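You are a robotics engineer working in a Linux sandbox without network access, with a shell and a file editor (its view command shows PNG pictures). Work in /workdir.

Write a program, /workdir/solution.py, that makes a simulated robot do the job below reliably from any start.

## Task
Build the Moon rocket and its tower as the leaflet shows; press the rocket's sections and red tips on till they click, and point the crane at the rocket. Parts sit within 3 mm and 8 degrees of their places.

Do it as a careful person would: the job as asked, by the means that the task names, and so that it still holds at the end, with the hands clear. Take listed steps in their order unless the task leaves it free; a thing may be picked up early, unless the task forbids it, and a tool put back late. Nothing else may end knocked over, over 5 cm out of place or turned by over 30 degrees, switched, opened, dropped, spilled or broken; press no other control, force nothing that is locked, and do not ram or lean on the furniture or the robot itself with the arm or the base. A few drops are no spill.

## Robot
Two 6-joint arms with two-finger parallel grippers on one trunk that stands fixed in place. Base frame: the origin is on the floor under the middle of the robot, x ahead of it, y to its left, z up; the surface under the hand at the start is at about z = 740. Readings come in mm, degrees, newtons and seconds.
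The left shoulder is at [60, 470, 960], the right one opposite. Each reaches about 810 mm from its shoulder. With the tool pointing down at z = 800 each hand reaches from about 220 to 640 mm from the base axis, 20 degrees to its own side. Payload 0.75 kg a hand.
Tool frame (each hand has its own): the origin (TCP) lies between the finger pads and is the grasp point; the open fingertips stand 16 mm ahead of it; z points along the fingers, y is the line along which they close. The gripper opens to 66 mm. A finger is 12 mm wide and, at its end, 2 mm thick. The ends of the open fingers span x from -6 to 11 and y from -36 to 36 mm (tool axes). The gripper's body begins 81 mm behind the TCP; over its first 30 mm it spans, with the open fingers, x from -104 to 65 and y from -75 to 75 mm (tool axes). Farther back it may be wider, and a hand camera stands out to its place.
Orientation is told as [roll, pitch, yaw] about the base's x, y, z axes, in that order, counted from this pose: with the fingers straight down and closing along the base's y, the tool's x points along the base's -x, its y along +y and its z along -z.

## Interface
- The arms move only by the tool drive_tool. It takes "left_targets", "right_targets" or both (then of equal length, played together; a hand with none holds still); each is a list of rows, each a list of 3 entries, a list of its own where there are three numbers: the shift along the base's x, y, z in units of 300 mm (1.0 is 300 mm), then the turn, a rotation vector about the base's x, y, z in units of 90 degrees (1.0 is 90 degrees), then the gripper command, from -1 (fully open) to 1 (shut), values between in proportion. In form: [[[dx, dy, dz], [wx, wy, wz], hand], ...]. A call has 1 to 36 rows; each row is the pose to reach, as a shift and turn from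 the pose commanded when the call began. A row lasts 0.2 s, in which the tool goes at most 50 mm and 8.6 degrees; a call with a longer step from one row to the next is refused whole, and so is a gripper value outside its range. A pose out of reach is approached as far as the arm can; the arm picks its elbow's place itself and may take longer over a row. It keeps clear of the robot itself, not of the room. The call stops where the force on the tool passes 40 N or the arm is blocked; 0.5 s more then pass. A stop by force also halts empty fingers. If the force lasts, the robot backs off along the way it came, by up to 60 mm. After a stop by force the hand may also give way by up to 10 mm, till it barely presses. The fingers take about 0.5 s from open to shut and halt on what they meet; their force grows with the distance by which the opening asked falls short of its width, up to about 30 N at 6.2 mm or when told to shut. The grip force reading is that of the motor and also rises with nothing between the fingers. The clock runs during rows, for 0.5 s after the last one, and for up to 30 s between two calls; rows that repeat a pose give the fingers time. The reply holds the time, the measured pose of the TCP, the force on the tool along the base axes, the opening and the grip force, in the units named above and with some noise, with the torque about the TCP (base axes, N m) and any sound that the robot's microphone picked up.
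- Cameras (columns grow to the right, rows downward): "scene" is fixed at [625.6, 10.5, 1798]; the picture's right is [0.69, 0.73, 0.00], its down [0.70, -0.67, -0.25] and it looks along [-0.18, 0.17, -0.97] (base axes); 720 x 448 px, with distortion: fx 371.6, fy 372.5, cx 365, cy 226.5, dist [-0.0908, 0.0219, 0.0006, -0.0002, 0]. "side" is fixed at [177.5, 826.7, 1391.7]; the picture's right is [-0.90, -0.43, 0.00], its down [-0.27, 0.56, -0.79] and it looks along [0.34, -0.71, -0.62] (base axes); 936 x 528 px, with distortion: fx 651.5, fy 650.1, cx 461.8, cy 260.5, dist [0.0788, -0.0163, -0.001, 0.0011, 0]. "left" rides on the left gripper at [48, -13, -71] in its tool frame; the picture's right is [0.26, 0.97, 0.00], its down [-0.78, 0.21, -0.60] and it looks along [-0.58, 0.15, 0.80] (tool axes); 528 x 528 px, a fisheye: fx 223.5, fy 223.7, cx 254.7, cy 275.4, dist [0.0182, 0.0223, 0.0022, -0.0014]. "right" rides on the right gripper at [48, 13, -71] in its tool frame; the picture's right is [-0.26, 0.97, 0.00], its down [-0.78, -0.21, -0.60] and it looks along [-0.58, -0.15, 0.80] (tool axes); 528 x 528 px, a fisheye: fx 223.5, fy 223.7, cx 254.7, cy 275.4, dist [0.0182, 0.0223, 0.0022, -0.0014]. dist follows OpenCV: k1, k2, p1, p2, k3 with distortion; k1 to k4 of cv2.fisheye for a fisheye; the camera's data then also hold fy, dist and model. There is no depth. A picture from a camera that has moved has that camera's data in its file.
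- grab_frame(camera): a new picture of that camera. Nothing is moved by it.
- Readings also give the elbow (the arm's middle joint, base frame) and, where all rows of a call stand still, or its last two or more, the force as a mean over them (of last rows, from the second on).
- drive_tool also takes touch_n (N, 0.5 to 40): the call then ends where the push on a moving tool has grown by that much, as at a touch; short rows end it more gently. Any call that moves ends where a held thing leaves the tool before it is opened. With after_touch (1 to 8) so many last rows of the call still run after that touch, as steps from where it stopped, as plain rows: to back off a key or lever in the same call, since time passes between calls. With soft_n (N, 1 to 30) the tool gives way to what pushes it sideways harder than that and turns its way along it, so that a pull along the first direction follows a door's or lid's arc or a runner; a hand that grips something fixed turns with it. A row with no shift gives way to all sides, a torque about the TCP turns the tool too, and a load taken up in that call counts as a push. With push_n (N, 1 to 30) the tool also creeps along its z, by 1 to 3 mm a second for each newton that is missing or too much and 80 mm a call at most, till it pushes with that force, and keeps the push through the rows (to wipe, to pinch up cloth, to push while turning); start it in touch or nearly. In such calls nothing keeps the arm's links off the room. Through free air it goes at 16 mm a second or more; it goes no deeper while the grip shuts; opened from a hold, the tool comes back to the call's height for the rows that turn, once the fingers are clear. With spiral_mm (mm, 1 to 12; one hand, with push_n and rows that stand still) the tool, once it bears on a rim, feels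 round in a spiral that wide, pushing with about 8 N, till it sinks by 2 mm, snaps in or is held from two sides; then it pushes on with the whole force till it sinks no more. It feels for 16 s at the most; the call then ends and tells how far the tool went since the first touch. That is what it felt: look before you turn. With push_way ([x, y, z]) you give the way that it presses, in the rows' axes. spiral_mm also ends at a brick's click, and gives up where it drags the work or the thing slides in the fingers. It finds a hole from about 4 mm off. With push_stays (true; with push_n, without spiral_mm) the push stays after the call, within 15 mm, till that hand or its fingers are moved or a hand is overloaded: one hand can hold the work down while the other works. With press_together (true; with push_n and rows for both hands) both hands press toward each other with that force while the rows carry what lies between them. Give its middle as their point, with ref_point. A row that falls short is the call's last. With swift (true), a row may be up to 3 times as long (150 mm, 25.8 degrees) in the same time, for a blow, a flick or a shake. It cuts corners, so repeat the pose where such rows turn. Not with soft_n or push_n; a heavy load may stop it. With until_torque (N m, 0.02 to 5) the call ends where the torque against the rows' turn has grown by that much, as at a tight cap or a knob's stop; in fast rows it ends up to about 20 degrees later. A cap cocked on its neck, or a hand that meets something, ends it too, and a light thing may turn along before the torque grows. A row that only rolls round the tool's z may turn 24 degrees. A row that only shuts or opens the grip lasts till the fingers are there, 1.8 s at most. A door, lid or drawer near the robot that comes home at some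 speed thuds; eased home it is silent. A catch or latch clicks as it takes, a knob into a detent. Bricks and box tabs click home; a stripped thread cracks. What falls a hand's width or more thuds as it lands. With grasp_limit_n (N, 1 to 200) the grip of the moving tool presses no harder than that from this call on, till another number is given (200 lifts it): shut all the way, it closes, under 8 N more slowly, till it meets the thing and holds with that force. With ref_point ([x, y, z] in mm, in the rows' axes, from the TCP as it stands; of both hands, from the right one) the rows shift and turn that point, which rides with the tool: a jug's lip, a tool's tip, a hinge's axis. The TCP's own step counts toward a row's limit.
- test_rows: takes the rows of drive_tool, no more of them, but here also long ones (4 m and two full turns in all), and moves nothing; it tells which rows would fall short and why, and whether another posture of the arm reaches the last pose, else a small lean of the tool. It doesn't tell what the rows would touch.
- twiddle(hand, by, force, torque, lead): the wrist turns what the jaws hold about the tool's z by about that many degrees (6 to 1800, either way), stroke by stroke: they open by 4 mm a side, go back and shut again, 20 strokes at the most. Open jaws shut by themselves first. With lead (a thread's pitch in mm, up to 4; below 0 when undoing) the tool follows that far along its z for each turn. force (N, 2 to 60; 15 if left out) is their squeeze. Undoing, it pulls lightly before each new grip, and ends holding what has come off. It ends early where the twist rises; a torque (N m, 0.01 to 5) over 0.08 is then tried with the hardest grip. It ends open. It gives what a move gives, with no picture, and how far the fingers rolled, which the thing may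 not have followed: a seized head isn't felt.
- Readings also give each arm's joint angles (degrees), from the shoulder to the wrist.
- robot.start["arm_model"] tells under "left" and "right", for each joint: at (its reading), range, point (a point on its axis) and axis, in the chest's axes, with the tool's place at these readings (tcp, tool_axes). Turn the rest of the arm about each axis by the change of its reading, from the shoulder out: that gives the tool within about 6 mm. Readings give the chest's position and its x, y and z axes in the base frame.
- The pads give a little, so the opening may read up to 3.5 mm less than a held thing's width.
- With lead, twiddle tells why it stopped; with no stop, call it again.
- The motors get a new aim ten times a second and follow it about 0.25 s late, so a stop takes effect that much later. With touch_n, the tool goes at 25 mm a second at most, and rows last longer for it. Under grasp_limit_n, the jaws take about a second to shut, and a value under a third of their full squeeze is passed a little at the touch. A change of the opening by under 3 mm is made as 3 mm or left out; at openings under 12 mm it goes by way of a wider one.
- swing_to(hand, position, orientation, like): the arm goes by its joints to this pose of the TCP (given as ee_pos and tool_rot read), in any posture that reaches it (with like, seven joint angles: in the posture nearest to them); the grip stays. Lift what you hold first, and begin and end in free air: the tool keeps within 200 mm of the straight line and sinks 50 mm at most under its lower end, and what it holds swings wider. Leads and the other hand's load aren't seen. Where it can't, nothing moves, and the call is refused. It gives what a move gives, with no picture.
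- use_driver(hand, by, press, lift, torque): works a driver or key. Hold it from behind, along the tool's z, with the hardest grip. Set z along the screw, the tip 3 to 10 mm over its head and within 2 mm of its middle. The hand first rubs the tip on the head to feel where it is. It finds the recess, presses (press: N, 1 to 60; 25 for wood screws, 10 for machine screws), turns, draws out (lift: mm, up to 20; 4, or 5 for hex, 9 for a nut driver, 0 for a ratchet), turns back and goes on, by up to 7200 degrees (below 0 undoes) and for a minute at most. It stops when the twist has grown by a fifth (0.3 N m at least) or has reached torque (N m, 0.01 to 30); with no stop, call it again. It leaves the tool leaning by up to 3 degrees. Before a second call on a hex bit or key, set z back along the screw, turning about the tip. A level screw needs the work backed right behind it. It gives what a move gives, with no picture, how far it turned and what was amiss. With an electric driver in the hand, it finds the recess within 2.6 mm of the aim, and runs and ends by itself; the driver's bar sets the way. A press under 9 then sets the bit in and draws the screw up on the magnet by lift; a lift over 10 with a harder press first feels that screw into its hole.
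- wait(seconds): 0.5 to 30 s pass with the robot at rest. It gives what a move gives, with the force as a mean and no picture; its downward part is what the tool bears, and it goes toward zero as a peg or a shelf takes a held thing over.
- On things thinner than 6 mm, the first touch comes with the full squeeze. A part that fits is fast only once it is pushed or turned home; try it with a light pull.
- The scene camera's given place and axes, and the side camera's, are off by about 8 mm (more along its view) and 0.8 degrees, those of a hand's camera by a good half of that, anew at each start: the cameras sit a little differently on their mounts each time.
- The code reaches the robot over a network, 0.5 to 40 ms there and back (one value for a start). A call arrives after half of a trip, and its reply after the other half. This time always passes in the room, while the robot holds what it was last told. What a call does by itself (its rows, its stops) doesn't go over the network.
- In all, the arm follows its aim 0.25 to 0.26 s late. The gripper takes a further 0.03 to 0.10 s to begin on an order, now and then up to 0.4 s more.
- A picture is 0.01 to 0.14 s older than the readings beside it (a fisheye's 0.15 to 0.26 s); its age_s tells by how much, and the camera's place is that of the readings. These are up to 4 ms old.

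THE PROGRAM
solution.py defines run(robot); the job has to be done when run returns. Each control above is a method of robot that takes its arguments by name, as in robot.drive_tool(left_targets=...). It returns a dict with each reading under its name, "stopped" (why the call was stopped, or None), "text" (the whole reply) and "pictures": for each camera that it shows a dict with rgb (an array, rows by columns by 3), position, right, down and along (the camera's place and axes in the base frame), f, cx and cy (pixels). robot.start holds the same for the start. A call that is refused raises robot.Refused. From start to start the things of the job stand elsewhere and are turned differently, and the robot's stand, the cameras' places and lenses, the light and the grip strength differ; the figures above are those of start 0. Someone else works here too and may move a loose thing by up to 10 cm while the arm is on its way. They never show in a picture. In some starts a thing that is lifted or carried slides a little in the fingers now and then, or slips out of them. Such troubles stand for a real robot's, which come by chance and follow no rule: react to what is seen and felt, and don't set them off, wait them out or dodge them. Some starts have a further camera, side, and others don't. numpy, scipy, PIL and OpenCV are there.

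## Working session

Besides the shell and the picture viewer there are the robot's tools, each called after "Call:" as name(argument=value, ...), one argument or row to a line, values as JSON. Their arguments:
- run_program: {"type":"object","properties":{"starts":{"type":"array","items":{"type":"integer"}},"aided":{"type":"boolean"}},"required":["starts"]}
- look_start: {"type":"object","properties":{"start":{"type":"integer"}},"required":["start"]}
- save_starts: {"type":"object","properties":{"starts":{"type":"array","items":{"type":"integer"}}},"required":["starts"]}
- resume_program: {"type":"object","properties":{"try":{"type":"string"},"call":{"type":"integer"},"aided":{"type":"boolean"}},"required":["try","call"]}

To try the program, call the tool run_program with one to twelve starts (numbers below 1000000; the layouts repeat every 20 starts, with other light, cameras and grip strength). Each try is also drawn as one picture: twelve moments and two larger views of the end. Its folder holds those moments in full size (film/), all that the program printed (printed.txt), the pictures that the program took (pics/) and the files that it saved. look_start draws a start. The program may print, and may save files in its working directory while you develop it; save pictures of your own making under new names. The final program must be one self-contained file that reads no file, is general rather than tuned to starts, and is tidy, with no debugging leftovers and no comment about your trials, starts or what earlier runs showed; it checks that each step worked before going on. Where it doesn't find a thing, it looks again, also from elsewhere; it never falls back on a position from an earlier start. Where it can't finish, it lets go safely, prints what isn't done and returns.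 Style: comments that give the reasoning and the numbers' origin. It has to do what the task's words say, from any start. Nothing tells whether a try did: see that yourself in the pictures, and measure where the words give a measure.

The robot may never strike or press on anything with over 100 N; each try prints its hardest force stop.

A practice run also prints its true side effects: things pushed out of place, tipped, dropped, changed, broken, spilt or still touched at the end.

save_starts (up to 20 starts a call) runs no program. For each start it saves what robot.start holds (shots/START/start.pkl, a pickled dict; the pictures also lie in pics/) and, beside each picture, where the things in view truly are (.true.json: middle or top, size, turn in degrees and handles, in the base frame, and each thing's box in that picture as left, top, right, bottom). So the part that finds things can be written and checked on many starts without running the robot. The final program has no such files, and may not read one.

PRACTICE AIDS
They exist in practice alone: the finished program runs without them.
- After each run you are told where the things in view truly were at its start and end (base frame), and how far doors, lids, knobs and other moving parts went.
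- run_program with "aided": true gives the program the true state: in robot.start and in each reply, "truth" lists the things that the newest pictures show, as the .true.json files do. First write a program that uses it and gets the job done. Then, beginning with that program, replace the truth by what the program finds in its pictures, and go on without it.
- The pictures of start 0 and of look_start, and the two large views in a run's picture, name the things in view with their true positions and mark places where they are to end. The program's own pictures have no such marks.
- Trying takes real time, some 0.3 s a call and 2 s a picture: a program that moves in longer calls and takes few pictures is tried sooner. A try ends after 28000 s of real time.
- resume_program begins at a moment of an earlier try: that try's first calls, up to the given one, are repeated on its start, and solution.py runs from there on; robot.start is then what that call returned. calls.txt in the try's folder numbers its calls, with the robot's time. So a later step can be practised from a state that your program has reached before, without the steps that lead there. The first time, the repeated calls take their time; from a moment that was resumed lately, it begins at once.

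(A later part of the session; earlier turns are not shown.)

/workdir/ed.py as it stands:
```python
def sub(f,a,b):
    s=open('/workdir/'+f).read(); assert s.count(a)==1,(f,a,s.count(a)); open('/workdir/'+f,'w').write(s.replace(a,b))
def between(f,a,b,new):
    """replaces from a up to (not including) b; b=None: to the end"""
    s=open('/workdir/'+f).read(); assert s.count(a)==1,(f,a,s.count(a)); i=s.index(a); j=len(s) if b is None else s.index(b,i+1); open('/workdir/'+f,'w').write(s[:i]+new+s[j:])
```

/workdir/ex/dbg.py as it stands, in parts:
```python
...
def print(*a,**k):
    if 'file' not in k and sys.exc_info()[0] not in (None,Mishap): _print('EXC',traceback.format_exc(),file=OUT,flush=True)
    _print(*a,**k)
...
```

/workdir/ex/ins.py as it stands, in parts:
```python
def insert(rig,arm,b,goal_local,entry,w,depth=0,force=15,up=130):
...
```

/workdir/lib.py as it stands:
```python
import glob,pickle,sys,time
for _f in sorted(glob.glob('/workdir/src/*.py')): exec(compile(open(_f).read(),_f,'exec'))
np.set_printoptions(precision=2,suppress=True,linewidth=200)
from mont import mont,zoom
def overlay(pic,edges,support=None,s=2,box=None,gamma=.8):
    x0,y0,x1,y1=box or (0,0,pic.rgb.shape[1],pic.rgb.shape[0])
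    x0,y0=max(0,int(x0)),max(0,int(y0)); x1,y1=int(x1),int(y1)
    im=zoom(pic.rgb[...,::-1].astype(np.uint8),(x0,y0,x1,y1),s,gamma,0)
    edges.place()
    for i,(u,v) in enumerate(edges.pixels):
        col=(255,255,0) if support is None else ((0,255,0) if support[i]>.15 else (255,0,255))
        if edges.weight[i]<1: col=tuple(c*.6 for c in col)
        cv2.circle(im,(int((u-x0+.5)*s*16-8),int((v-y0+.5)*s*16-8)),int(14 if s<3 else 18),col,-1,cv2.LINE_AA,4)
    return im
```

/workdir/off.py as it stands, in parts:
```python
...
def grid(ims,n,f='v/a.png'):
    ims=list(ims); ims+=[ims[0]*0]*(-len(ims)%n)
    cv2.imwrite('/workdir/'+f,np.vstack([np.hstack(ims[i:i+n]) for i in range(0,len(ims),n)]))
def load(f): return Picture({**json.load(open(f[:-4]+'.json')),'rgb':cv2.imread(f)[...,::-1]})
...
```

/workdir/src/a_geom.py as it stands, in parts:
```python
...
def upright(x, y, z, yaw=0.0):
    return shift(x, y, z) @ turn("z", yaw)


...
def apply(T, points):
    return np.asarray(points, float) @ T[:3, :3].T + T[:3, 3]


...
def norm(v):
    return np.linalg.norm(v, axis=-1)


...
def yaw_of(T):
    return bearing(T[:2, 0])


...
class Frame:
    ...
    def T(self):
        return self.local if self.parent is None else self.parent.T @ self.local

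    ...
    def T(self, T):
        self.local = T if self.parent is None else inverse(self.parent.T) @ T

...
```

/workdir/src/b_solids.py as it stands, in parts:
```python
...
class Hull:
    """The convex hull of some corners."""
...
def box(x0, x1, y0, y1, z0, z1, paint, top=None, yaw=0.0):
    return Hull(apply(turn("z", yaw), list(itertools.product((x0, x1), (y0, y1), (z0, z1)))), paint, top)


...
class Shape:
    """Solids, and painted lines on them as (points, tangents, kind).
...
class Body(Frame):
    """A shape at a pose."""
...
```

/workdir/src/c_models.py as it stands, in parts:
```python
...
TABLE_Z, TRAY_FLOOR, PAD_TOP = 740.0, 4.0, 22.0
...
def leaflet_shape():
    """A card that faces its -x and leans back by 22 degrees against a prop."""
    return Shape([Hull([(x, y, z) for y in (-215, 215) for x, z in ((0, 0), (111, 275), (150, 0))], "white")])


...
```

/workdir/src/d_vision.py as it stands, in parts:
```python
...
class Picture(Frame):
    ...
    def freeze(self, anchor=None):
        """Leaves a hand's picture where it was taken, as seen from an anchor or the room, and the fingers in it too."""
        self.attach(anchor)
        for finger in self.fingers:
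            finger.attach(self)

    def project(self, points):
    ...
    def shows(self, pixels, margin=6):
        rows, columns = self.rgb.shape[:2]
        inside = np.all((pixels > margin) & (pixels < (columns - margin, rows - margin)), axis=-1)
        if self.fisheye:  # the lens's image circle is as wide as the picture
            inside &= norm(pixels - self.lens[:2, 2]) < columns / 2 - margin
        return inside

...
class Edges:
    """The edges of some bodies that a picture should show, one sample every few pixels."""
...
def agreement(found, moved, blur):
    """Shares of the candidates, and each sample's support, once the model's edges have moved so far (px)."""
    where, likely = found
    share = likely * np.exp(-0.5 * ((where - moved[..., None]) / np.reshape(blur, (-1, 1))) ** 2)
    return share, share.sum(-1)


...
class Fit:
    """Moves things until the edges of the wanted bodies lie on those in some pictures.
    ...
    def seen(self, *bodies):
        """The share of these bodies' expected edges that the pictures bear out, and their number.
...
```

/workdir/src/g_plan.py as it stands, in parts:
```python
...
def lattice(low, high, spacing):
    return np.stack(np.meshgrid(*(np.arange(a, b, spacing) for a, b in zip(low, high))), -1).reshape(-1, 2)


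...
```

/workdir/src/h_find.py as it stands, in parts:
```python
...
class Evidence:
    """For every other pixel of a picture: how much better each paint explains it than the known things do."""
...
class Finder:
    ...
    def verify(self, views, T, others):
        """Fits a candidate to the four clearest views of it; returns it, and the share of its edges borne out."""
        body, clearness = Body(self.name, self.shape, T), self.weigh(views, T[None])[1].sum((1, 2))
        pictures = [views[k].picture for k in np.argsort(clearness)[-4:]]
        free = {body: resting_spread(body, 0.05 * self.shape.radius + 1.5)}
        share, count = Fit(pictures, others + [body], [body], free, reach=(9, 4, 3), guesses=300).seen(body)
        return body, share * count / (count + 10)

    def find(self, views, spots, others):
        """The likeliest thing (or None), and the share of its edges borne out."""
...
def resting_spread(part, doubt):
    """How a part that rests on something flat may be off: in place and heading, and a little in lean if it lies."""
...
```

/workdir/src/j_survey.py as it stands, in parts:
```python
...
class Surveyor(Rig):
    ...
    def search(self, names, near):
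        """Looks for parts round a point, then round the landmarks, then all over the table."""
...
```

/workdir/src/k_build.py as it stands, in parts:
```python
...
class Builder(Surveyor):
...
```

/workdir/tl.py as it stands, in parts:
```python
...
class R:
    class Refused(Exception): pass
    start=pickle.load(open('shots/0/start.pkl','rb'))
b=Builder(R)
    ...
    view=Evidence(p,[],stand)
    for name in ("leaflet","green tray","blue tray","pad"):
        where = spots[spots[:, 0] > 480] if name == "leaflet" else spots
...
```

```bash
cd /workdir; export OMP_NUM_THREADS=1; cat src/d_vision.py
```

```text
# ------------------------------------------------------------------ pictures

class Picture(Frame):
    """A picture with its lens. T is the camera's pose (right, down, along), as read at first."""

    def __init__(self, data):
        self.rgb = np.asarray(data["rgb"], np.float32)
        u, _, v = np.linalg.svd(np.c_[data["right"], data["down"], data["along"]])
        self.read = pose(data["position"], u @ v)
        super().__init__(self.read)
        self.focal = float(data["f"])
        self.lens = np.array([[self.focal, 0, data["cx"]], [0, data.get("fy", self.focal), data["cy"]], [0, 0, 1]])
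        self.distortion = np.array(data.get("dist", np.zeros(5)), float)
        self.fisheye = data.get("model") == "fisheye"
        self.fingers = []

    def freeze(self, anchor=None):
        """Leaves a hand's picture where it was taken, as seen from an anchor or the room, and the fingers in it too."""
        self.attach(anchor)
        for finger in self.fingers:
            finger.attach(self)

    def project(self, points):
        T = self.T
        x, y, z = np.moveaxis((points - T[:3, 3]) @ T[:3, :3], -1, 0)
        k = self.distortion
        if self.fisheye:
            r = np.hypot(x, y) + 1e-9
            angle = np.minimum(np.arctan2(r, z), 1.5)
            a2 = angle * angle
            scale = angle * (1 + a2 * (k[0] + a2 * (k[1] + a2 * (k[2] + a2 * k[3])))) / r
            x, y = x * scale, y * scale
        else:
            x, y = x / np.maximum(z, 1), y / np.maximum(z, 1)
            r2 = np.minimum(x * x + y * y, 2)
            scale = 1 + r2 * (k[0] + r2 * (k[1] + r2 * k[4]))
            x, y = (x * scale + 2 * k[2] * x * y + k[3] * (r2 + 2 * x * x),
                    y * scale + 2 * k[3] * x * y + k[2] * (r2 + 2 * y * y))
        return np.stack([x, y], -1) * self.lens.diagonal()[:2] + self.lens[:2, 2]

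    def rays(self, pixels):
        """The directions that pixels look along, in the base frame."""
        undistort = cv2.fisheye.undistortPoints if self.fisheye else cv2.undistortPoints
        flat = undistort(pixels.reshape(-1, 1, 2).astype(float), self.lens, self.distortion)
        return unit(np.c_[flat[:, 0], np.ones(len(flat))]) @ self.T[:3, :3].T

    def shows(self, pixels, margin=6):
        rows, columns = self.rgb.shape[:2]
        inside = np.all((pixels > margin) & (pixels < (columns - margin, rows - margin)), axis=-1)
        if self.fisheye:  # the lens's image circle is as wide as the picture
            inside &= norm(pixels - self.lens[:2, 2]) < columns / 2 - margin
        return inside

    def sample(self, pixels, image=None):
        """Colours at pixels given as an array of rows x columns x 2."""
        image = self.rgb if image is None else image
        return cv2.remap(image, pixels.astype(np.float32), None, cv2.INTER_LINEAR, borderMode=cv2.BORDER_REPLICATE)


class Edges:
    """The edges of some bodies that a picture should show, one sample every few pixels."""

    FIELDS = "owner group kind local tangent contrast slack weight".split()

    def __init__(self, picture, bodies, wanted, spacing=3.0):
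        self.picture, self.bodies = picture, bodies + picture.fingers
        eye = picture.T[:3, 3]
        runs = []
        for body in wanted:
            local_eye = apply(inverse(body.T), eye)
            lines = [(*edge, STEP) for solid in body.shape.solids for edge in solid.edges(local_eye)]
            runs += [(self.bodies.index(body), *line) for line in lines + body.shape.lines]
        sizes = [len(run[1]) for run in runs]
        self.owner, self.kind = (np.repeat([run[k] for run in runs], sizes) for k in (0, 3))
        self.local, self.tangent = (np.vstack([run[k] for run in runs]) for k in (1, 2))
        self.group = np.repeat(np.arange(len(runs)), sizes)
        count = sum(sizes)
        self.contrast, self.slack, self.weight = np.zeros((count, 3)), np.ones((count, 2)), np.ones(count)
        self.place()
        strides = np.r_[0, np.minimum(norm(np.diff(self.pixels, axis=0)), spacing)]
        self.keep(picture.shows(self.pixels) & (np.diff(np.cumsum(strides) // spacing, prepend=-1) > 0))
        self.judge()

    def keep(self, mask):
        for field in self.FIELDS:
            setattr(self, field, getattr(self, field)[mask])
        self.place()

    def place(self):
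        """Projects the samples. 'across' is how far (px) an edge moves for each mm that it is shifted."""
        poses = np.array([body.T for body in self.bodies])[self.owner]
        self.points = np.einsum("nij,nj->ni", poses[:, :3, :3], self.local) + poses[:, :3, 3]
        tangent = np.einsum("nij,nj->ni", poses[:, :3, :3], self.tangent)
        self.sight = self.points - self.picture.T[:3, 3]
        self.side = unit(np.cross(self.sight, tangent))
        probes = self.points + 0.1 * np.stack([0 * tangent, tangent, self.side])
        self.pixels, ahead, beside = self.picture.project(probes)
        self.along = unit(ahead - self.pixels)
        self.normal = self.along[:, ::-1] * (-1, 1)
        rate = 10 * ((beside - self.pixels) * self.normal).sum(1)
        self.normal *= np.sign(rate)[:, None]
        self.across = self.side * abs(rate)[:, None]
        self.doubt = np.array([body.shape.doubt for body in self.bodies])[self.owner] * abs(rate)

    def judge(self):
        """Casts rays 0.3 and 2.2 px to both sides: drops hidden samples, and distrusts crowded ones."""
        offsets = np.array([-2.2, -0.3, 0.3, 2.2])[:, None, None] / self.picture.focal
        rays = unit(unit(self.sight) + offsets * self.side).reshape(-1, 3)
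        found = cast(self.bodies, self.picture.T[:3, 3], rays)
        far_a, a, b, far_b = zip(*(np.split(field, 4) for field in found))
        distance = norm(self.sight)
        own = [(hit[1] == self.owner) & (abs(hit[0] - distance) < 2 + 0.03 * distance) for hit in (a, b)]
        free = np.minimum(a[0], b[0]) > 0.97 * distance - 2
        # Light comes from above, so tops are brighter than walls.
        shade = [PAINT_LOG[hit[3]] + np.log(0.65 + 0.35 * np.maximum(hit[2][:, 2:], 0)) for hit in (a, b)]
        self.contrast = shade[1] - shade[0]
        self.slack = np.c_[0.3 * np.maximum(PAINT_SLACK[a[3]], PAINT_SLACK[b[3]]) + 0.45 * abs(self.contrast.mean(1)),
                           np.hypot(HUE_SLACK[a[3]], HUE_SLACK[b[3]])]
        rounded = np.array([body.shape.rounded for body in self.bodies] + [False])

        def alike(p, q):
            smooth = ((p[2] * q[2]).sum(1) > 0.85) & (abs(p[0] - q[0]) < 0.08 * p[0])
            return (p[1] == q[1]) & (p[3] == q[3]) & (smooth | rounded[p[1]])

        self.weight = np.where(alike(a, far_a) & alike(b, far_b), 1.0, 0.15)
        faint = (self.kind == DARK_LINE) & (norm(self.across) < 1.15)  # thinner than half a pixel
        self.keep((own[0] | own[1]) & free & ~faint & (alike(a, b) == (self.kind != STEP)))

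    def rates(self, free):
        """How far (px) each sample moves for a unit step of each column of the spreads of the free things."""
        rates = 0
        for thing, sigma in free.items():
            sign = np.array([body.rides(thing) - self.picture.rides(thing) for body in self.bodies])[self.owner]
            turning = np.cross(self.points - thing.T[:3, 3], self.across)
            rates = rates + np.c_[self.across, turning] @ sigma * sign[:, None]
        return rates

    def precision(self, doubt):
        """Each sample scatters by 0.3 px, and all along one edge may share a bias of 0.15 px and the model's error."""
        return self.weight / (0.3 ** 2 + (0.15 ** 2 + doubt ** 2) * np.bincount(self.group, self.weight)[self.group])

    def search(self, reach):
        """Finds what could be each edge within reach (px): offsets and likelihoods, samples x candidates."""
        offsets = np.arange(-2 * int(reach) - 10, 2 * int(reach) + 11) / 2
        line = self.pixels[:, None] + offsets[:, None] * self.normal[:, None]
        colour = np.mean([self.picture.sample(line + k * self.along[:, None]) for k in (-1, 0, 1)], axis=0)
        level = gaussian_filter1d(colour.mean(2), 4, axis=1) + 25
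        response = norm(gaussian_filter1d(colour, 1.4, axis=1, order=1)) / level / 0.035
        for kind, channel, width, faint in ((DARK_LINE, (0.33, 0.33, 0.33), 2.2, 0.0012),
                                            (YELLOW_LINE, (-0.5, -0.5, 1), 3.6, 0.0015)):
            rows = self.kind == kind
            ridge = gaussian_filter1d(colour[rows] @ channel, width, axis=1, order=2, truncate=6)
            response[rows] = np.maximum(ridge, 0) / level[rows] / faint
        before, here, after = response[:, 7:-9], response[:, 8:-8], response[:, 9:-7]
        peak = (here > before) & (here >= after)
        likely = np.where(peak, here ** 2 / (here ** 2 + 1), 0)
        # The change of colour across a true edge is about what the two paints give.
        logs = np.log(colour + 6)
        miss = logs[:, 12:-4] - logs[:, 4:-12] - self.contrast[:, None]
        bright = miss.mean(2)
        cost = (bright / self.slack[:, :1]) ** 2 + (norm(miss - bright[..., None]) / self.slack[:, 1:]) ** 2
        likely *= np.where(self.kind[:, None] == STEP, 0.08 + 0.92 * np.exp(-cost / 2), 1)
        where = offsets[8:-8] + 0.25 * (after - before) / np.maximum(2 * here - before - after, 1e-9) * peak
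        best = np.argsort(-likely, axis=1)[:, :2 + int(reach) // 3]
        return np.take_along_axis(where, best, 1), np.take_along_axis(likely, best, 1)


def agreement(found, moved, blur):
    """Shares of the candidates, and each sample's support, once the model's edges have moved so far (px)."""
    where, likely = found
    share = likely * np.exp(-0.5 * ((where - moved[..., None]) / np.reshape(blur, (-1, 1))) ** 2)
    return share, share.sum(-1)


def settle(found, rates, weight, vote, prior, start, blurs):
    """Least squares with soft matches, from coarse to fine. Returns the steps, their information and a score."""
    x = start
    for blur in blurs:
        share, support = agreement(found, rates @ x, blur)
        aim = (share * found[0]).sum(1) / (support + 1e-9)
        w = weight * support / (support + 0.15) * np.minimum(1, 1.7 * blurs[-1] / blur)
        information = rates.T @ (rates * w[:, None]) + np.eye(len(x))
        x = np.linalg.solve(information, rates.T @ (w * aim) - prior)
    support = agreement(found, rates @ x, blurs[-1])[1]
    return x, information, (vote * np.log1p(support / 0.15)).sum() * 0.5 - 0.5 * ((x + prior) ** 2).sum()


class Fit:
    """Moves things until the edges of the wanted bodies lie on those in some pictures.

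    free maps each thing that may move (a body, a hand, the camera) to the spread of its pose;
    what rides on it moves along. The spreads in linked share their columns, which come first."""

    def __init__(self, pictures, bodies, wanted, free, linked=None, reach=(6, 3), guesses=0):
        linked = linked or {}
        ends = np.cumsum([max([0] + [sigma.shape[1] for sigma in linked.values()])]
                         + [sigma.shape[1] for sigma in free.values()])
        self.free = {thing: np.zeros((6, ends[-1])) for thing in [*linked, *free]}
        for thing, sigma in linked.items():
            self.free[thing][:, :ends[0]] = sigma
        for (thing, sigma), first, last in zip(free.items(), ends, ends[1:]):
            self.free[thing][:, first:last] = sigma
        self.before = {thing: thing.local for thing in self.free}
        self.x, self.information, self.support = np.zeros(ends[-1]), np.eye(ends[-1]), None
        for number, pixels in enumerate(reach):
            spacing = 3.0 if pixels < 8 else 5.0
            self.edges = [Edges(picture, bodies, wanted, spacing) for picture in pictures if wanted]
            self.edges = [edges for edges in self.edges if len(edges.owner)]
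            if not self.edges:
                break
            found = np.concatenate([edges.search(pixels) for edges in self.edges], axis=1)
            rates = np.vstack([edges.rates(self.free) for edges in self.edges])
            # A roughly modelled edge pulls little, but that it is matched at all counts as much as for any other.
            weight, vote = np.hstack([(edges.precision(edges.doubt), edges.precision(0)) for edges in self.edges])
            doubt = np.concatenate([edges.doubt for edges in self.edges])
            guessing = guesses and (number == 0 or pixels > 12)
            widest = max(1.5, pixels / 6) if guessing else pixels / 2
            finest = max(0.7, pixels / 16)  # over a long way, the edges don't move quite in proportion
            blurs = np.r_[np.geomspace(widest, finest, 6 + int(pixels) // 2), finest, finest]
            blurs = np.hypot(blurs[:, None], 0.7 * doubt)
            # Where all is about right as it is, a wide blur may only lure the fit away to other edges.
            results = [settle(found, rates, weight, vote, self.x, 0 * self.x, blurs[first:]) for first in (0, -4)]
            # All is guessed at once, then the free things alone, whose few edges count for little beside the others'.
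            for kept in sorted({0, ends[0]} - {ends[-1]}) if guessing else ():
                trials = np.random.default_rng(0).normal(size=(guesses, len(self.x)))
                trials *= np.linspace(0, 1.3, guesses)[:, None]
                trials[:, :kept] = max(results, key=lambda result: result[2])[0][:kept]
                some = slice(None, None, 1 + len(weight) // 250)
                support = agreement(found[:, some], trials @ rates[some].T, widest)[1]
                results += [settle(found, rates, weight, vote, self.x, start, blurs)
                            for start in trials[np.argsort(-np.log1p(support / 0.15) @ vote[some])[:5]]]
            step, self.information, _ = max(results, key=lambda result: result[2])
            self.support = agreement(found, rates @ step, blurs[-1])[1]
            self.x = self.x + step
            for thing, sigma in self.free.items():
                thing.T = nudge(thing.T, sigma @ step)

    def undo(self):
        for thing, local in self.before.items():
            thing.local = local

    def seen(self, *bodies):
        """The share of these bodies' expected edges that the pictures bear out, and their number.

        Thin lines don't count: from afar they are too faint, and a grid also fits when it is a square off."""
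        weight = np.zeros(0)
        for edges in self.edges:
            meant = np.array([body in bodies for body in edges.bodies])[edges.owner]
            weight = np.r_[weight, edges.weight * (edges.kind != DARK_LINE) * meant]
        return (weight @ (self.support > 0.15) / weight.sum(), weight.sum()) if weight.any() else (0.0, 0.0)
```

```bash
cd /workdir; export OMP_NUM_THREADS=1; cat > t.py <<'E'
from off import *
class R:
    class Refused(Exception): pass
    start=pickle.load(open('shots/0/start.pkl','rb'))
b=Builder(R); ims=[]
spots = np.insert(lattice((480, -650), (900, 650), 14), 2, TABLE_Z, axis=1)
for fn in sys.argv[1:]:
    p=load(fn); p.freeze(); stand=b.obstacles[:1]; view=Evidence(p,[],stand)
    body,share=b.finders['leaflet'].find([view],spots,stand)
    E=Edges(p,stand+[body],[body]); sup=agreement(E.search(3),np.zeros(len(E.owner)),0.7)[1]
    px=p.project(apply(body.T,body.shape.solids[0].corners)); c=(px.min(0)+px.max(0))/2; r=int((px.max(0)-px.min(0)).max()/2+25)
    im=overlay(p,E,sup,s=2); im=cv2.copyMakeBorder(im,600,600,600,600,0); x,y=(2*c+600).astype(int)
    im=cv2.resize(im[y-2*r:y+2*r,x-2*r:x+2*r],(500,500),interpolation=cv2.INTER_AREA); cv2.putText(im,'%s %.2f'%(fn.split('/')[1],share),(4,14),0,.5,(0,255,255)); ims.append(im)
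grid(ims,3)
E
python t.py runs/039_start104/pics/007_scene.png runs/038_start83/pics/007_scene.png runs/038_start86/pics/007_scene.png shots/{89,200,207}/pics/000_side.png
```

```text
Traceback (most recent call last):
  File "/workdir/t.py", line 8, in <module>
    p=load(fn); p.freeze(); stand=b.obstacles[:1]; view=Evidence(p,[],stand)
  File "/workdir/off.py", line 48, in load
    def load(f): return Picture({**json.load(open(f[:-4]+'.json')),'rgb':cv2.imread(f)[...,::-1]})
                                             ~~~~^^^^^^^^^^^^^^^^
FileNotFoundError: [Errno 2] No such file or directory: 'runs/038_start83/pics/007_scene.json'
```

View /workdir/v/a.png

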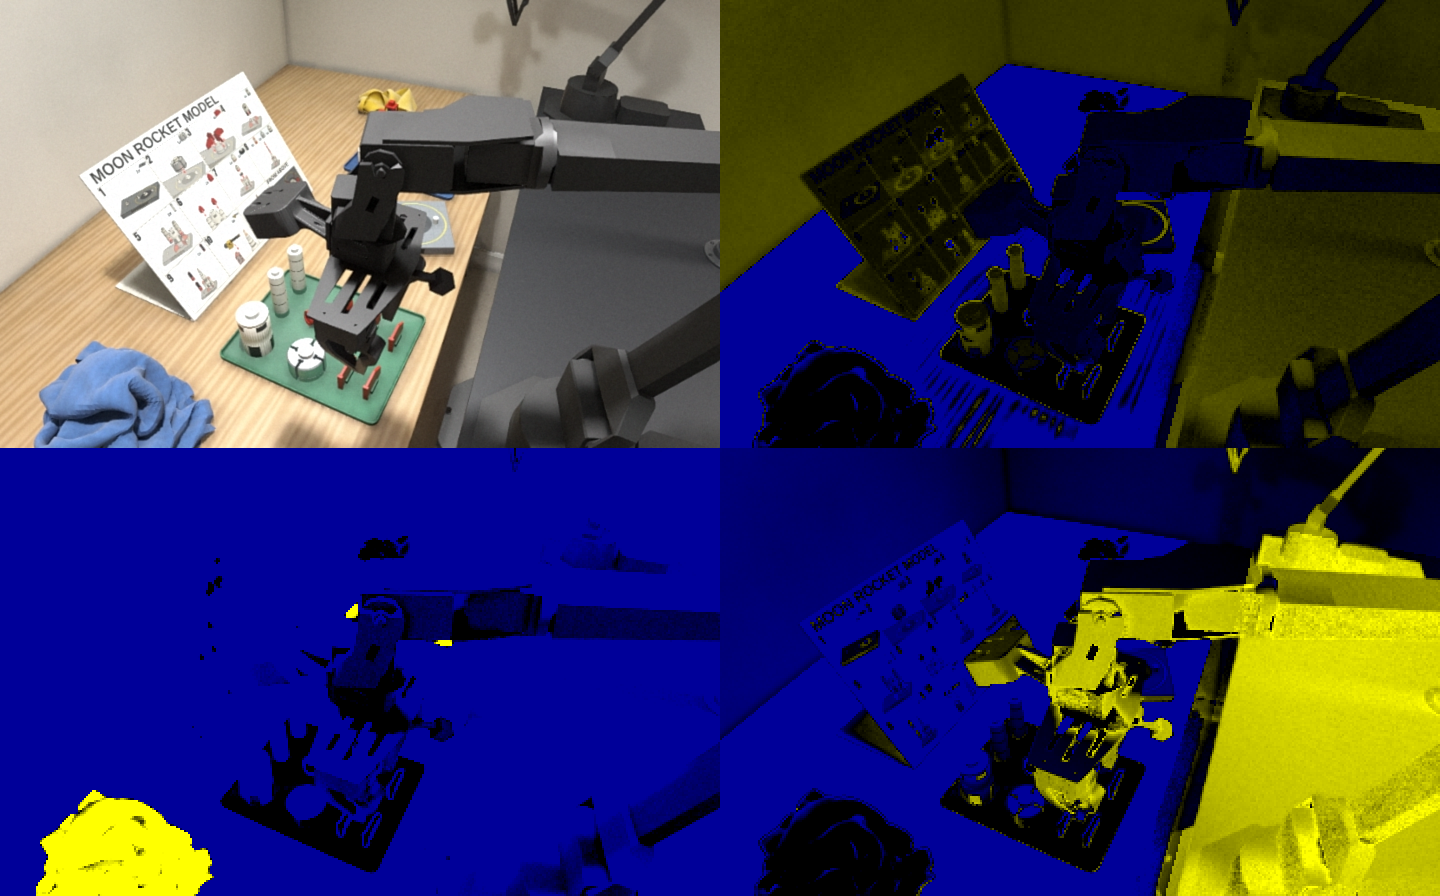

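```bash
cd /workdir; export OMP_NUM_THREADS=1; python t.py runs/039_start104/pics/007_scene.png $(ls runs/038_start8[36]/pics/00[1-9]_scene.png) shots/{89,200,207}/pics/000_side.png
```

```text
(no output)
```

View /workdir/v/a.png

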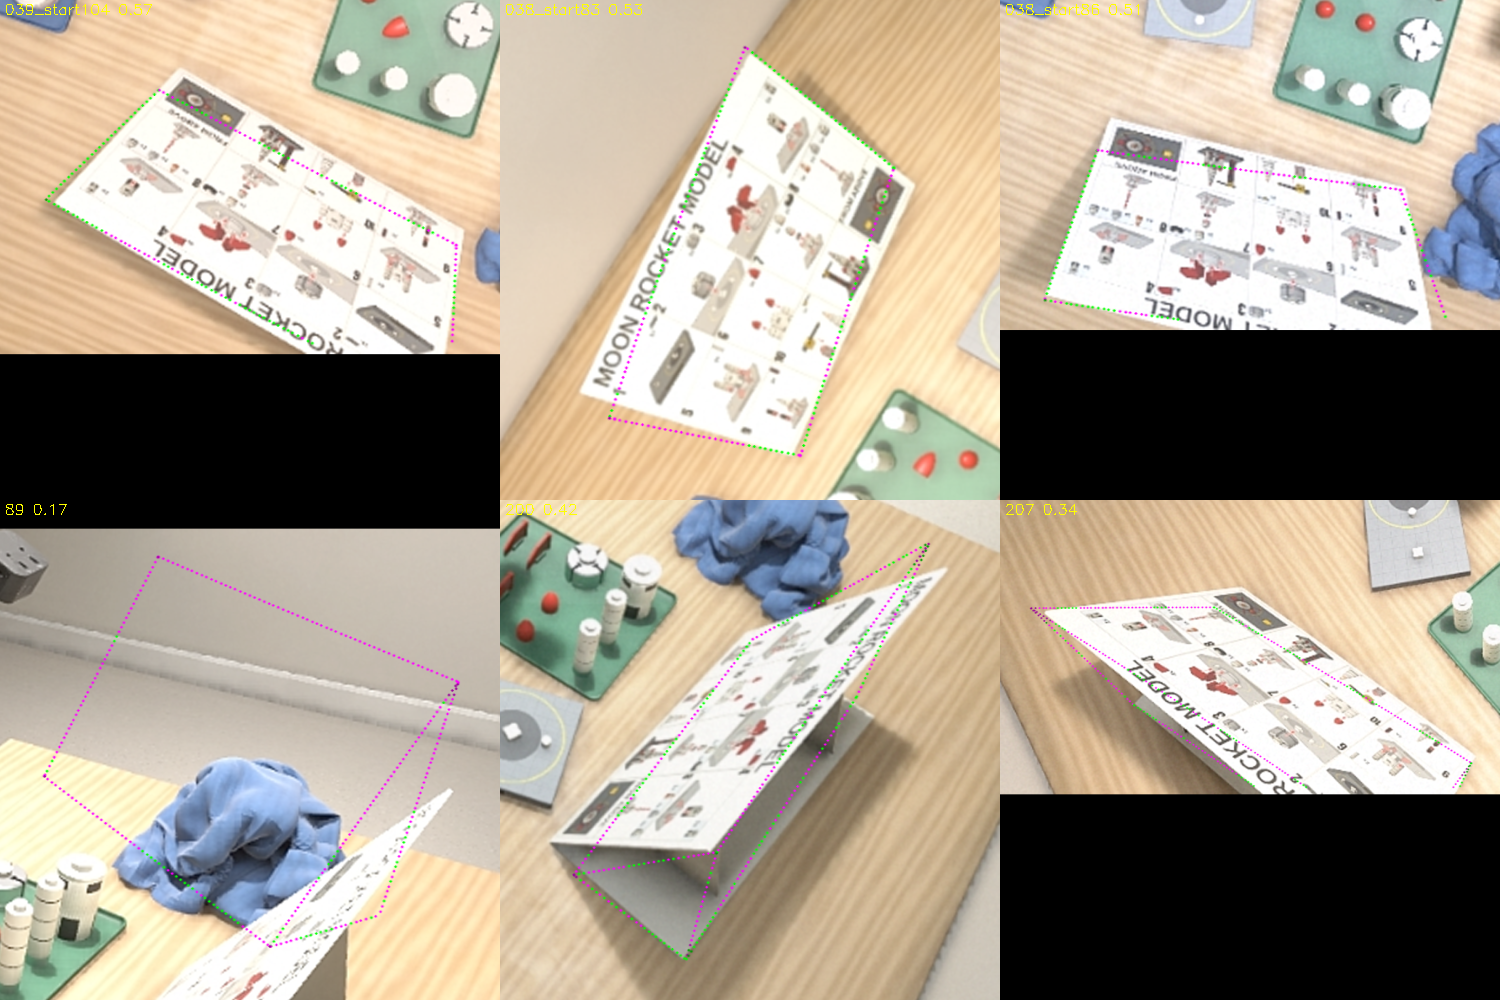

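```bash
cd /workdir; export OMP_NUM_THREADS=1; cat > t1.py <<'E'
from off import *
from scipy.optimize import least_squares
class R:
    class Refused(Exception): pass
    start=pickle.load(open('shots/0/start.pkl','rb'))
b=Builder(R); D=[]
spots = np.insert(lattice((480, -650), (900, 650), 14), 2, TABLE_Z, axis=1)
F=[sorted(f for f in glob.glob(r+'/pics/*_scene.png') if '/000_' not in f)[0] for r in sorted(glob.glob('runs/03[2-9]_start*'))]
for fn in F:
    p=load(fn); p.freeze(); stand=b.obstacles[:1]; view=Evidence(p,[],stand)
    body,share=b.finders['leaflet'].find([view],spots,stand)
    if share<.44: continue
    px=p.project(apply(body.T,np.array([(0,-215,0),(0,215,0),(111,215,275),(111,-215,275)])))
    m=np.zeros(p.rgb.shape[:2],np.uint8); cv2.fillPoly(m,[px.astype(np.int32)],1); big=cv2.dilate(m,np.ones((61,61)))
    ref=np.percentile(p.rgb[m>0],80,axis=0); w=((abs(np.log((p.rgb+6)/(ref+6))).max(2)<.09)&(big>0)).astype(np.uint8)
    w=cv2.morphologyEx(w,cv2.MORPH_OPEN,np.ones((2,2))); n,lab,st,_=cv2.connectedComponentsWithStats(w); w=(lab==1+st[1:,4].argmax())
    h=cv2.convexHull(np.argwhere(w)[:,::-1].astype(np.int32)); q=cv2.approxPolyDP(h,5,True)[:,0]
    if len(q)!=4 or not p.shows(q).all(): continue
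    q=np.array([q[norm(q-c).argmin()] for c in px])
    D.append((p,q,[*body.T[:2,3],yaw_of(body.T)],fn))
def res(x):
    L,Dp,H,z0=x[:4]; C=np.array([(0,-L,z0),(0,L,z0),(Dp,L,H),(Dp,-L,H)])
    return np.concatenate([(p.project(apply(upright(*x[4+3*k:6+3*k],740,x[6+3*k]),C))-q).ravel() for k,(p,q,_,_) in enumerate(D)]+[[z0*.5]])
r=least_squares(res,np.r_[215,111,275,0,np.ravel([d[2] for d in D])],loss='soft_l1'); print(len(D),r.x[:4]); e=res(r.x)[:-1].reshape(-1,8)
for k,d in enumerate(D): print(d[3][5:17],r.x[4+3*k:7+3*k],np.array(d[2]),abs(e[k]).max().round(1))
E
python t1.py
```

```text
15 [209.39 146.2  255.17  -0.32]
032_start48/ [727.92 271.02   4.91] [748.6  275.76   4.23] 2.4
032_start51/ [693.15 212.78 -17.58] [714.86 207.49 -17.9 ] 1.3
033_start64/ [762.84 195.99 -10.56] [762.23 196.33 -12.24] 1.3
035_start64/ [762.84 195.99 -10.56] [762.32 196.35 -12.26] 1.3
035_start74/ [624.56 299.78  -4.47] [653.96 304.05  -4.81] 1.2
036_start78/ [660.55 243.94   7.68] [682.73 247.93  13.67] 1.4
036_start79/ [595.89 342.93  -3.17] [608.18 339.85  -1.99] 2.4
037_start80/ [717.05 288.7   -6.17] [732.1  292.61  -6.41] 1.3
037_start81/ [612.93 189.38  10.06] [641.16 189.42   9.26] 1.1
037_start85/ [692.47 103.87  -9.49] [718.47  98.77  -7.9 ] 0.9
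038_start83/ [617.81  88.79   7.62] [631.88  80.44  14.39] 1.8
038_start91/ [661.05 200.58 -17.29] [662.04 198.46 -19.  ] 1.9
038_start92/ [669.21 311.56  -1.59] [676.32 331.02 -10.89] 1.3
039_start103 [646.65  58.18   7.35] [672.75  69.98   6.29] 3.7
039_start107 [688.38 100.65  15.41] [691.91 109.4   14.31] 1.3
```

```bash
cd /workdir; export OMP_NUM_THREADS=1; python - <<'E'
from ed import *
between('src/c_models.py','def leaflet_shape','def stand_shape','''def leaflet_shape():
    """An A3 card that faces its -x and leans back by 30 degrees over its foot plate."""
    card = [(x + thick, y, z) for x, z in ((0, 0), (147, 256)) for y in (-210, 210) for thick in (0, 2)]
    return Shape([Hull(card, "white"), box(0, 148, -210, 210, 0, 2, "white")], doubt=1.0)


''')
E
sed -n 120,184p src/b_solids.py; python t.py runs/039_start104/pics/007_scene.png $(ls runs/038_start8[36]/pics/00[1-9]_scene.png) shots/{89,200,207}/pics/000_side.png
```

```text
    """Cones through rings (z, radius, paint of the wall below this ring[, paint of its top])."""
    return [Cone(low[0], high[0], low[1], high[1], *high[2:])
            for low, high in zip(rings, rings[1:]) if high[0] > low[0]]


class Shape:
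    """Solids, and painted lines on them as (points, tangents, kind).

    Of a rounded shape only the outline counts, since its own creases show no sharp edges.
    doubt is how far (mm) an edge of the true thing may seem to lie from the model's."""

    def __init__(self, solids, lines=(), rounded=False, doubt=0.1):
        self.solids, self.lines, self.rounded, self.doubt = solids, list(lines), rounded, doubt
        corners = np.vstack([solid.corners for solid in solids])
        self.low, self.high = corners.min(0), corners.max(0)
        self.middle = (self.low + self.high) / 2
        self.radius, self.radius_xy = norm(corners - self.middle).max(), norm(corners[:, :2]).max()

    def distance(self, points):
        return np.min([solid.distance(points) for solid in self.solids], axis=0)

    def skin(self, spacing):
        """Points that cover the surface, about spacing apart."""
        found = []
        for solid in self.solids:
            ranges = zip(solid.corners.min(0), solid.corners.max(0))
            ticks = [np.linspace(a, b, 2 + int((b - a) / spacing)) for a, b in ranges]
            grid = np.array(list(itertools.product(*ticks)))
            depth = solid.distance(grid)
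            found.append(grid[(depth < 0.01) & (depth > -0.7 * spacing)])
            found += [points[::int(spacing / 1.5)] for points, _ in solid.creases]
        found = np.vstack(found)
        return found[np.unique(np.round(found * 1.5 / spacing), axis=0, return_index=True)[1]]


class Body(Frame):
    """A shape at a pose."""

    def __init__(self, name, shape, T, parent=None):
        super().__init__(T, parent)
        self.name, self.shape = name, shape

    def distance(self, points):
        return self.shape.distance(apply(inverse(self.T), points))


def cast(bodies, eye, rays):
    """For each ray the first thing met: distance, body index (-1: the table or beyond), normal, paint."""
    table = np.where(rays[:, 2] < -1e-3, (TABLE_Z - eye[2]) / np.minimum(rays[:, 2], -1e-3), 1e4)
    depth, index = table + 2, np.full(len(rays), -1)
    normal = np.tile((0.0, 0.0, 1.0), (len(rays), 1))
    paint = np.where(table < 450, PAINT["wood"], PAINT["unknown"])
    for i, body in enumerate(bodies):
        T = body.T
        local_eye, axes, middle = apply(inverse(T), eye), T[:3, :3], apply(T, body.shape.middle) - eye
        near = np.flatnonzero(middle @ middle - np.maximum(rays @ middle, 0) ** 2 < body.shape.radius ** 2)
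        local_rays = rays[near] @ axes
        for solid in body.shape.solids if len(near) else ():
            d, n, p = solid.hit(local_eye, local_rays)
            first = d < depth[near]
            at = near[first]
            depth[at], index[at], normal[at], paint[at] = d[first], i, n[first] @ axes.T, p[first]
    return depth, index, normal, paint
```

View /workdir/v/a.png

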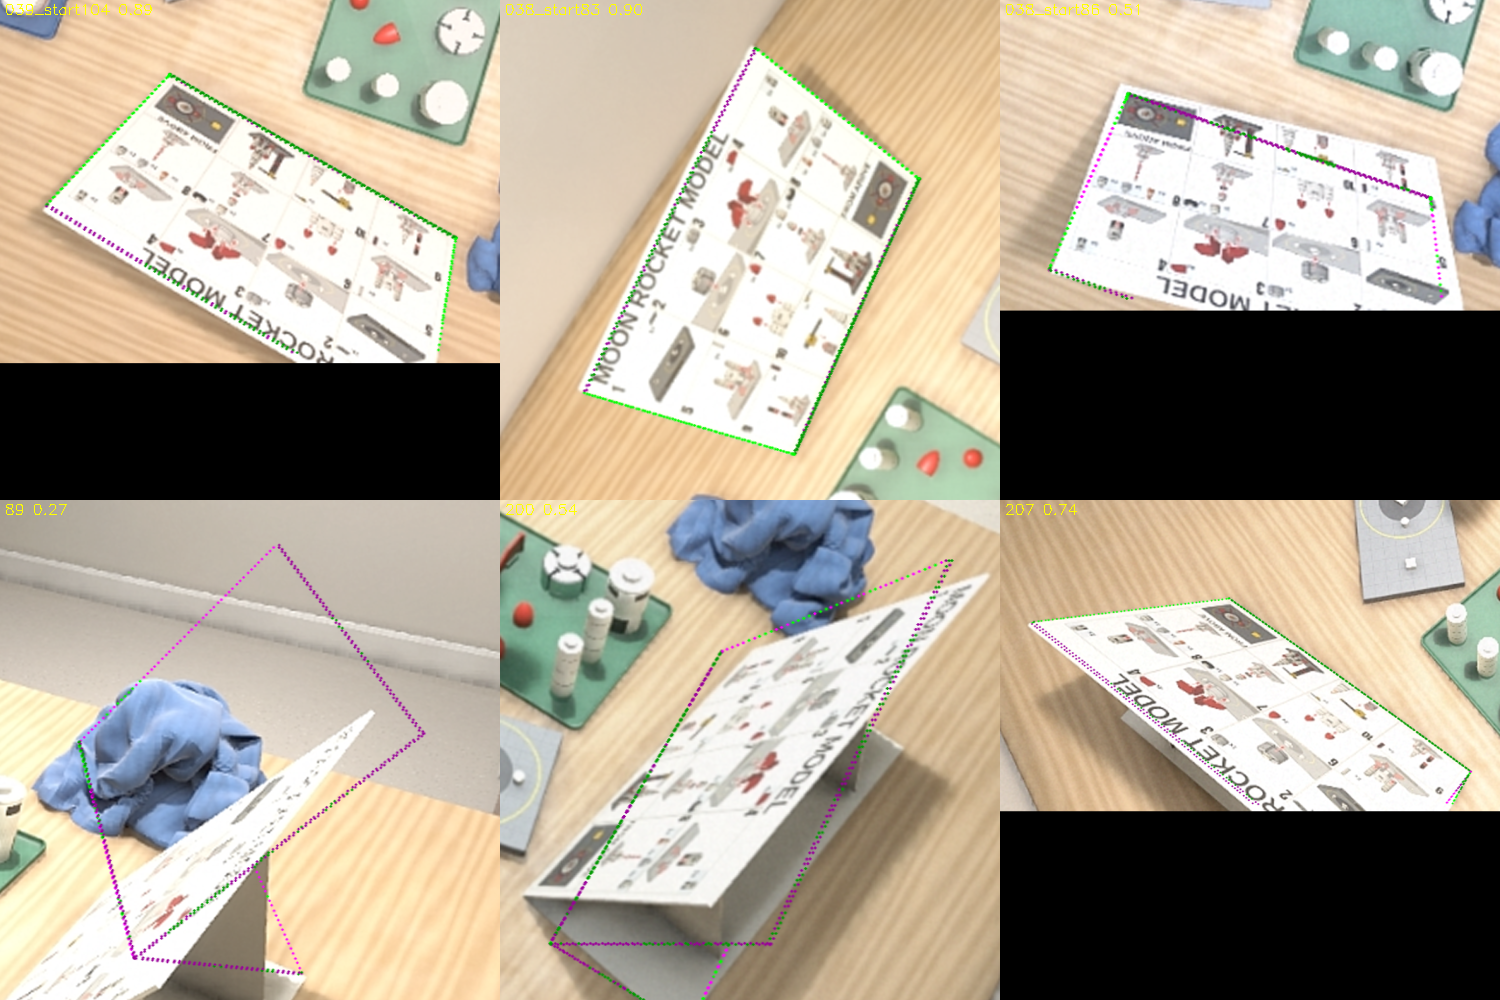

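```bash
cd /workdir; export OMP_NUM_THREADS=1; cat > t4.py <<'E'
from off import *
P={'032_start48':(727.92,271.02,4.91),'032_start51':(693.15,212.78,-17.58),'033_start64':(762.84,195.99,-10.56),'035_start74':(624.56,299.78,-4.47),'036_start78':(660.55,243.94,7.68),'036_start79':(595.89,342.93,-3.17),'037_start80':(717.05,288.7,-6.17),'037_start81':(612.93,189.38,10.06),'037_start85':(692.47,103.87,-9.49),'038_start83':(617.81,88.79,7.62),'038_start91':(661.05,200.58,-17.29),'038_start92':(669.21,311.56,-1.59),'039_start107':(688.38,100.65,15.41)}
D=[]
for r,(x,y,a) in P.items():
    p=load(sorted(f for f in glob.glob(f'runs/{r}/pics/*_scene.png') if '/000_' not in f)[0]); p.freeze(); D.append((p,upright(x,y,740,a)))
def shape(L,S,a,doubt=1.0):
    card=[(x+t,y,z) for x,z in ((0,0),(S*np.sin(np.radians(a)),S*np.cos(np.radians(a)))) for y in (-L,L) for t in (0,2)]
    return Shape([Hull(card,'white'),box(2,148,-L,L,0,2,'white')],rounded=True,doubt=doubt)
def score(*a):
    s=shape(*a); o=[]
    for p,T in D:
        b=Body('leaflet',s,T); o.append(Fit([p],[b],[b],{b:resting_spread(b,6)},reach=(9,4,3),guesses=100).seen(b)[0])
    return np.array(o)
for a in [(210,297,30),(210,303,30),(213,303,30),(213,306,30),(213,303,28),(213,303,32),(215,306,30),(213,300,30),(213,303,30,2.5)]: o=score(*a); print(a,o.mean().round(3),o)
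E
python t4.py
```

```text
(210, 297, 30) 0.864 [1.   0.81 0.87 0.89 0.85 0.8  0.88 1.   0.84 0.78 0.91 0.73 0.86]
(210, 303, 30) 0.934 [1.   0.79 0.89 0.99 0.98 0.83 0.98 0.95 0.95 1.   1.   0.8  0.98]
(213, 303, 30) 0.9 [0.8  0.9  1.   0.99 0.85 0.89 0.97 0.87 0.95 0.64 0.99 0.98 0.86]
(213, 306, 30) 0.888 [0.79 0.92 1.   0.93 0.83 0.88 0.91 0.86 0.95 0.77 0.87 0.96 0.86]
(213, 303, 28) 0.813 [0.8  0.78 0.9  0.82 0.75 0.81 0.81 0.9  0.85 0.64 0.81 0.88 0.81]
(213, 303, 32) 0.837 [0.76 0.66 0.96 0.84 0.88 0.67 0.83 0.87 0.82 0.9  0.89 0.97 0.83]
(215, 306, 30) 0.833 [0.72 0.91 0.99 0.78 0.74 0.93 0.84 0.8  0.85 0.72 0.86 0.86 0.86]
(213, 300, 30) 0.899 [0.89 0.9  0.92 0.98 0.9  0.84 0.95 0.85 0.81 0.8  0.96 0.98 0.9 ]
(213, 303, 30, 2.5) 0.942 [0.84 0.91 1.   0.99 0.9  0.9  0.98 0.95 0.95 0.91 1.   0.98 0.93]
```

```bash
cd /workdir; export OMP_NUM_THREADS=1; python - <<'E'
from ed import *
between('src/c_models.py','def leaflet_shape','def stand_shape','''def leaflet_shape():
    """A card that faces its -x and leans back by 30 degrees over its foot plate."""
    card = [(x + thick, y, z) for x, z in ((0, 0), (151, 262)) for y in (-211, 211) for thick in (0, 2)]
    return Shape([Hull(card, "white"), box(2, 148, -211, 211, 0, 2, "white")], rounded=True, doubt=2.0)


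''')
sub('src/h_find.py','''        free = {body: resting_spread(body, 0.05 * self.shape.radius + 1.5)}
        share, count = Fit(pictures, others + [body], [body], free, reach=(9, 4, 3), guesses=300).seen(body)
''','''        free = {body: resting_spread(body, 0.05 * self.shape.radius + 1.5)}
        # Colours place a thing to about a tenth of its size, which for the leaflet is many pixels.
        reach, guesses = ((26, 9, 3), 1500) if self.shape.radius > 200 else ((9, 4, 3), 300)
        share, count = Fit(pictures, others + [body], [body], free, reach=reach, guesses=guesses).seen(body)
''')
E
sed -i 's/for name in ("leaflet","green tray","blue tray","pad"):/for name in NAMES:/; s/^b=Builder(R)/b=Builder(R); NAMES=("leaflet",) if sys.argv[1]=="-l" and sys.argv.pop(1) else ("leaflet","green tray","blue tray","pad")/' tl.py
F=$(for r in runs/0{28,32,33,35,36,37,38,39}_start*; do ls $r/pics/*_scene.png | grep -v 000_ | head -1; done)
(python tl.py -l $F shots/2??/pics/000_scene.png | sed 's/$/S/' > o1 2>&1 &); python tl.py -l shots/{0,1,2,3,4,5,6,7,8,9,10,11,12,13,14,15,16,17,18,19,89,104}/pics/000_side.png shots/2??/pics/000_side.png > o2 2>&1; sleep 15; cat o1 o2 | sort -k2 -n | awk '{k=$2; $2="";$3="";$4=""; if(k!=p){printf "\n%2d:",k}; p=k; printf " %s;",$0}' | sed 's/  */ /g'
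```

```text
 0 0.70 (795 275 -0); 60 0.84 (808 288 -5) S; 80 0.94 (782 282 -6) S; 200 0.71 (799 288 1); 200 0.95 (785 285 -5) S;
 1: 1 0.72 (711 179 7); 81 0.94 (685 200 10) S; 201 0.63 (731 720 -18); 201 0.70 (668 213 2) S;
 2: 2 0.22 (617 -686 -57)!; 82 0.95 (713 209 9) S; 202 0.74 (735 169 5); 202 0.89 (677 230 8) S;
 3: 3 0.26 (917 44 -44)!; 43 0.89 (726 109 8) S; 83 0.96 (691 97 7) S; 103 0.84 (718 69 7) S; 203 0.39 (723 -674 42)!; 203 0.96 (713 101 6) S;
 4: 4 0.61 (820 202 -10); 64 0.84 (831 185 -12) S; 64 0.86 (832 185 -12) S; 104 0.96 (808 194 -11) S; 104 0.96 (822 193 -12); 204 0.76 (834 188 -17) S; 204 0.94 (827 200 -11);
 5: 5 0.95 (762 90 -10); 45 0.73 (763 107 -13) S; 85 0.90 (758 91 -10) S; 205 0.95 (771 91 -9); 205 0.96 (775 74 -9) S;
 6: 6 0.48 (745 230 4); 26 0.68 (707 247 2) S; 86 0.94 (716 230 6) S; 206 0.34 (450 462 50)!; 206 0.70 (721 251 1) S;
 7: 7 0.18 (934 17 -46)!; 27 0.94 (756 119 13) S; 87 0.93 (777 101 14) S; 107 0.95 (751 120 15) S; 207 0.95 (757 116 15) S; 207 0.95 (761 111 15);
 8: 8 0.80 (811 268 4); 48 0.95 (795 275 5) S; 88 0.83 (817 289 4) S; 108 0.96 (791 279 4) S; 208 0.84 (821 296 3) S; 208 0.94 (798 271 4);
 9: 9 0.48 (964 489 -41); 49 0.96 (716 192 -3) S; 89 0.27 (865 47 -26)!S; 89 0.36 (681 486 30)!; 209 0.18 (1015 107 -32)!; 209 0.91 (706 180 -3) S;
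10: 10 0.75 (740 242 10); 50 0.96 (742 262 9) S; 70 0.95 (762 260 9) S; 90 0.95 (744 230 9) S; 210 0.52 (733 245 13); 210 0.93 (737 242 10) S;
11: 11 0.83 (757 185 -19); 51 0.62 (781 186 -11) S; 91 0.96 (731 179 -18) S; 211 0.54 (773 183 -11); 211 0.95 (749 181 -18) S;
12: 12 0.91 (759 303 -0); 72 0.96 (753 304 -0) S; 92 0.90 (738 313 -1) S; 212 0.45 (769 292 11); 212 0.90 (725 312 0) S;
13: 13 0.66 (738 177 5); 73 0.93 (739 193 5) S; 213 0.95 (750 175 6) S; 213 0.96 (744 191 6);
14: 14 0.86 (697 299 -5); 74 0.96 (696 297 -5) S; 214 0.79 (718 291 -4) S; 214 0.84 (733 291 -6);
15: 15 0.20 (732 692 -18)!; 75 0.94 (706 157 4) S; 215 0.96 (704 157 4); 215 0.97 (703 161 4) S;
16: 16 0.94 (772 218 16); 76 0.93 (776 224 17) S; 216 0.90 (771 228 16); 216 0.94 (774 222 15) S;
17: 17 0.88 (711 161 -6); 77 0.51 (779 195 2) S; 217 0.94 (721 162 -4); 217 0.96 (708 155 -3) S;
18: 18 0.24 (970 191 -41)!; 78 0.95 (727 252 7) S;
19: 19 0.83 (684 306 -6); 79 0.80 (662 335 -3) S;
```

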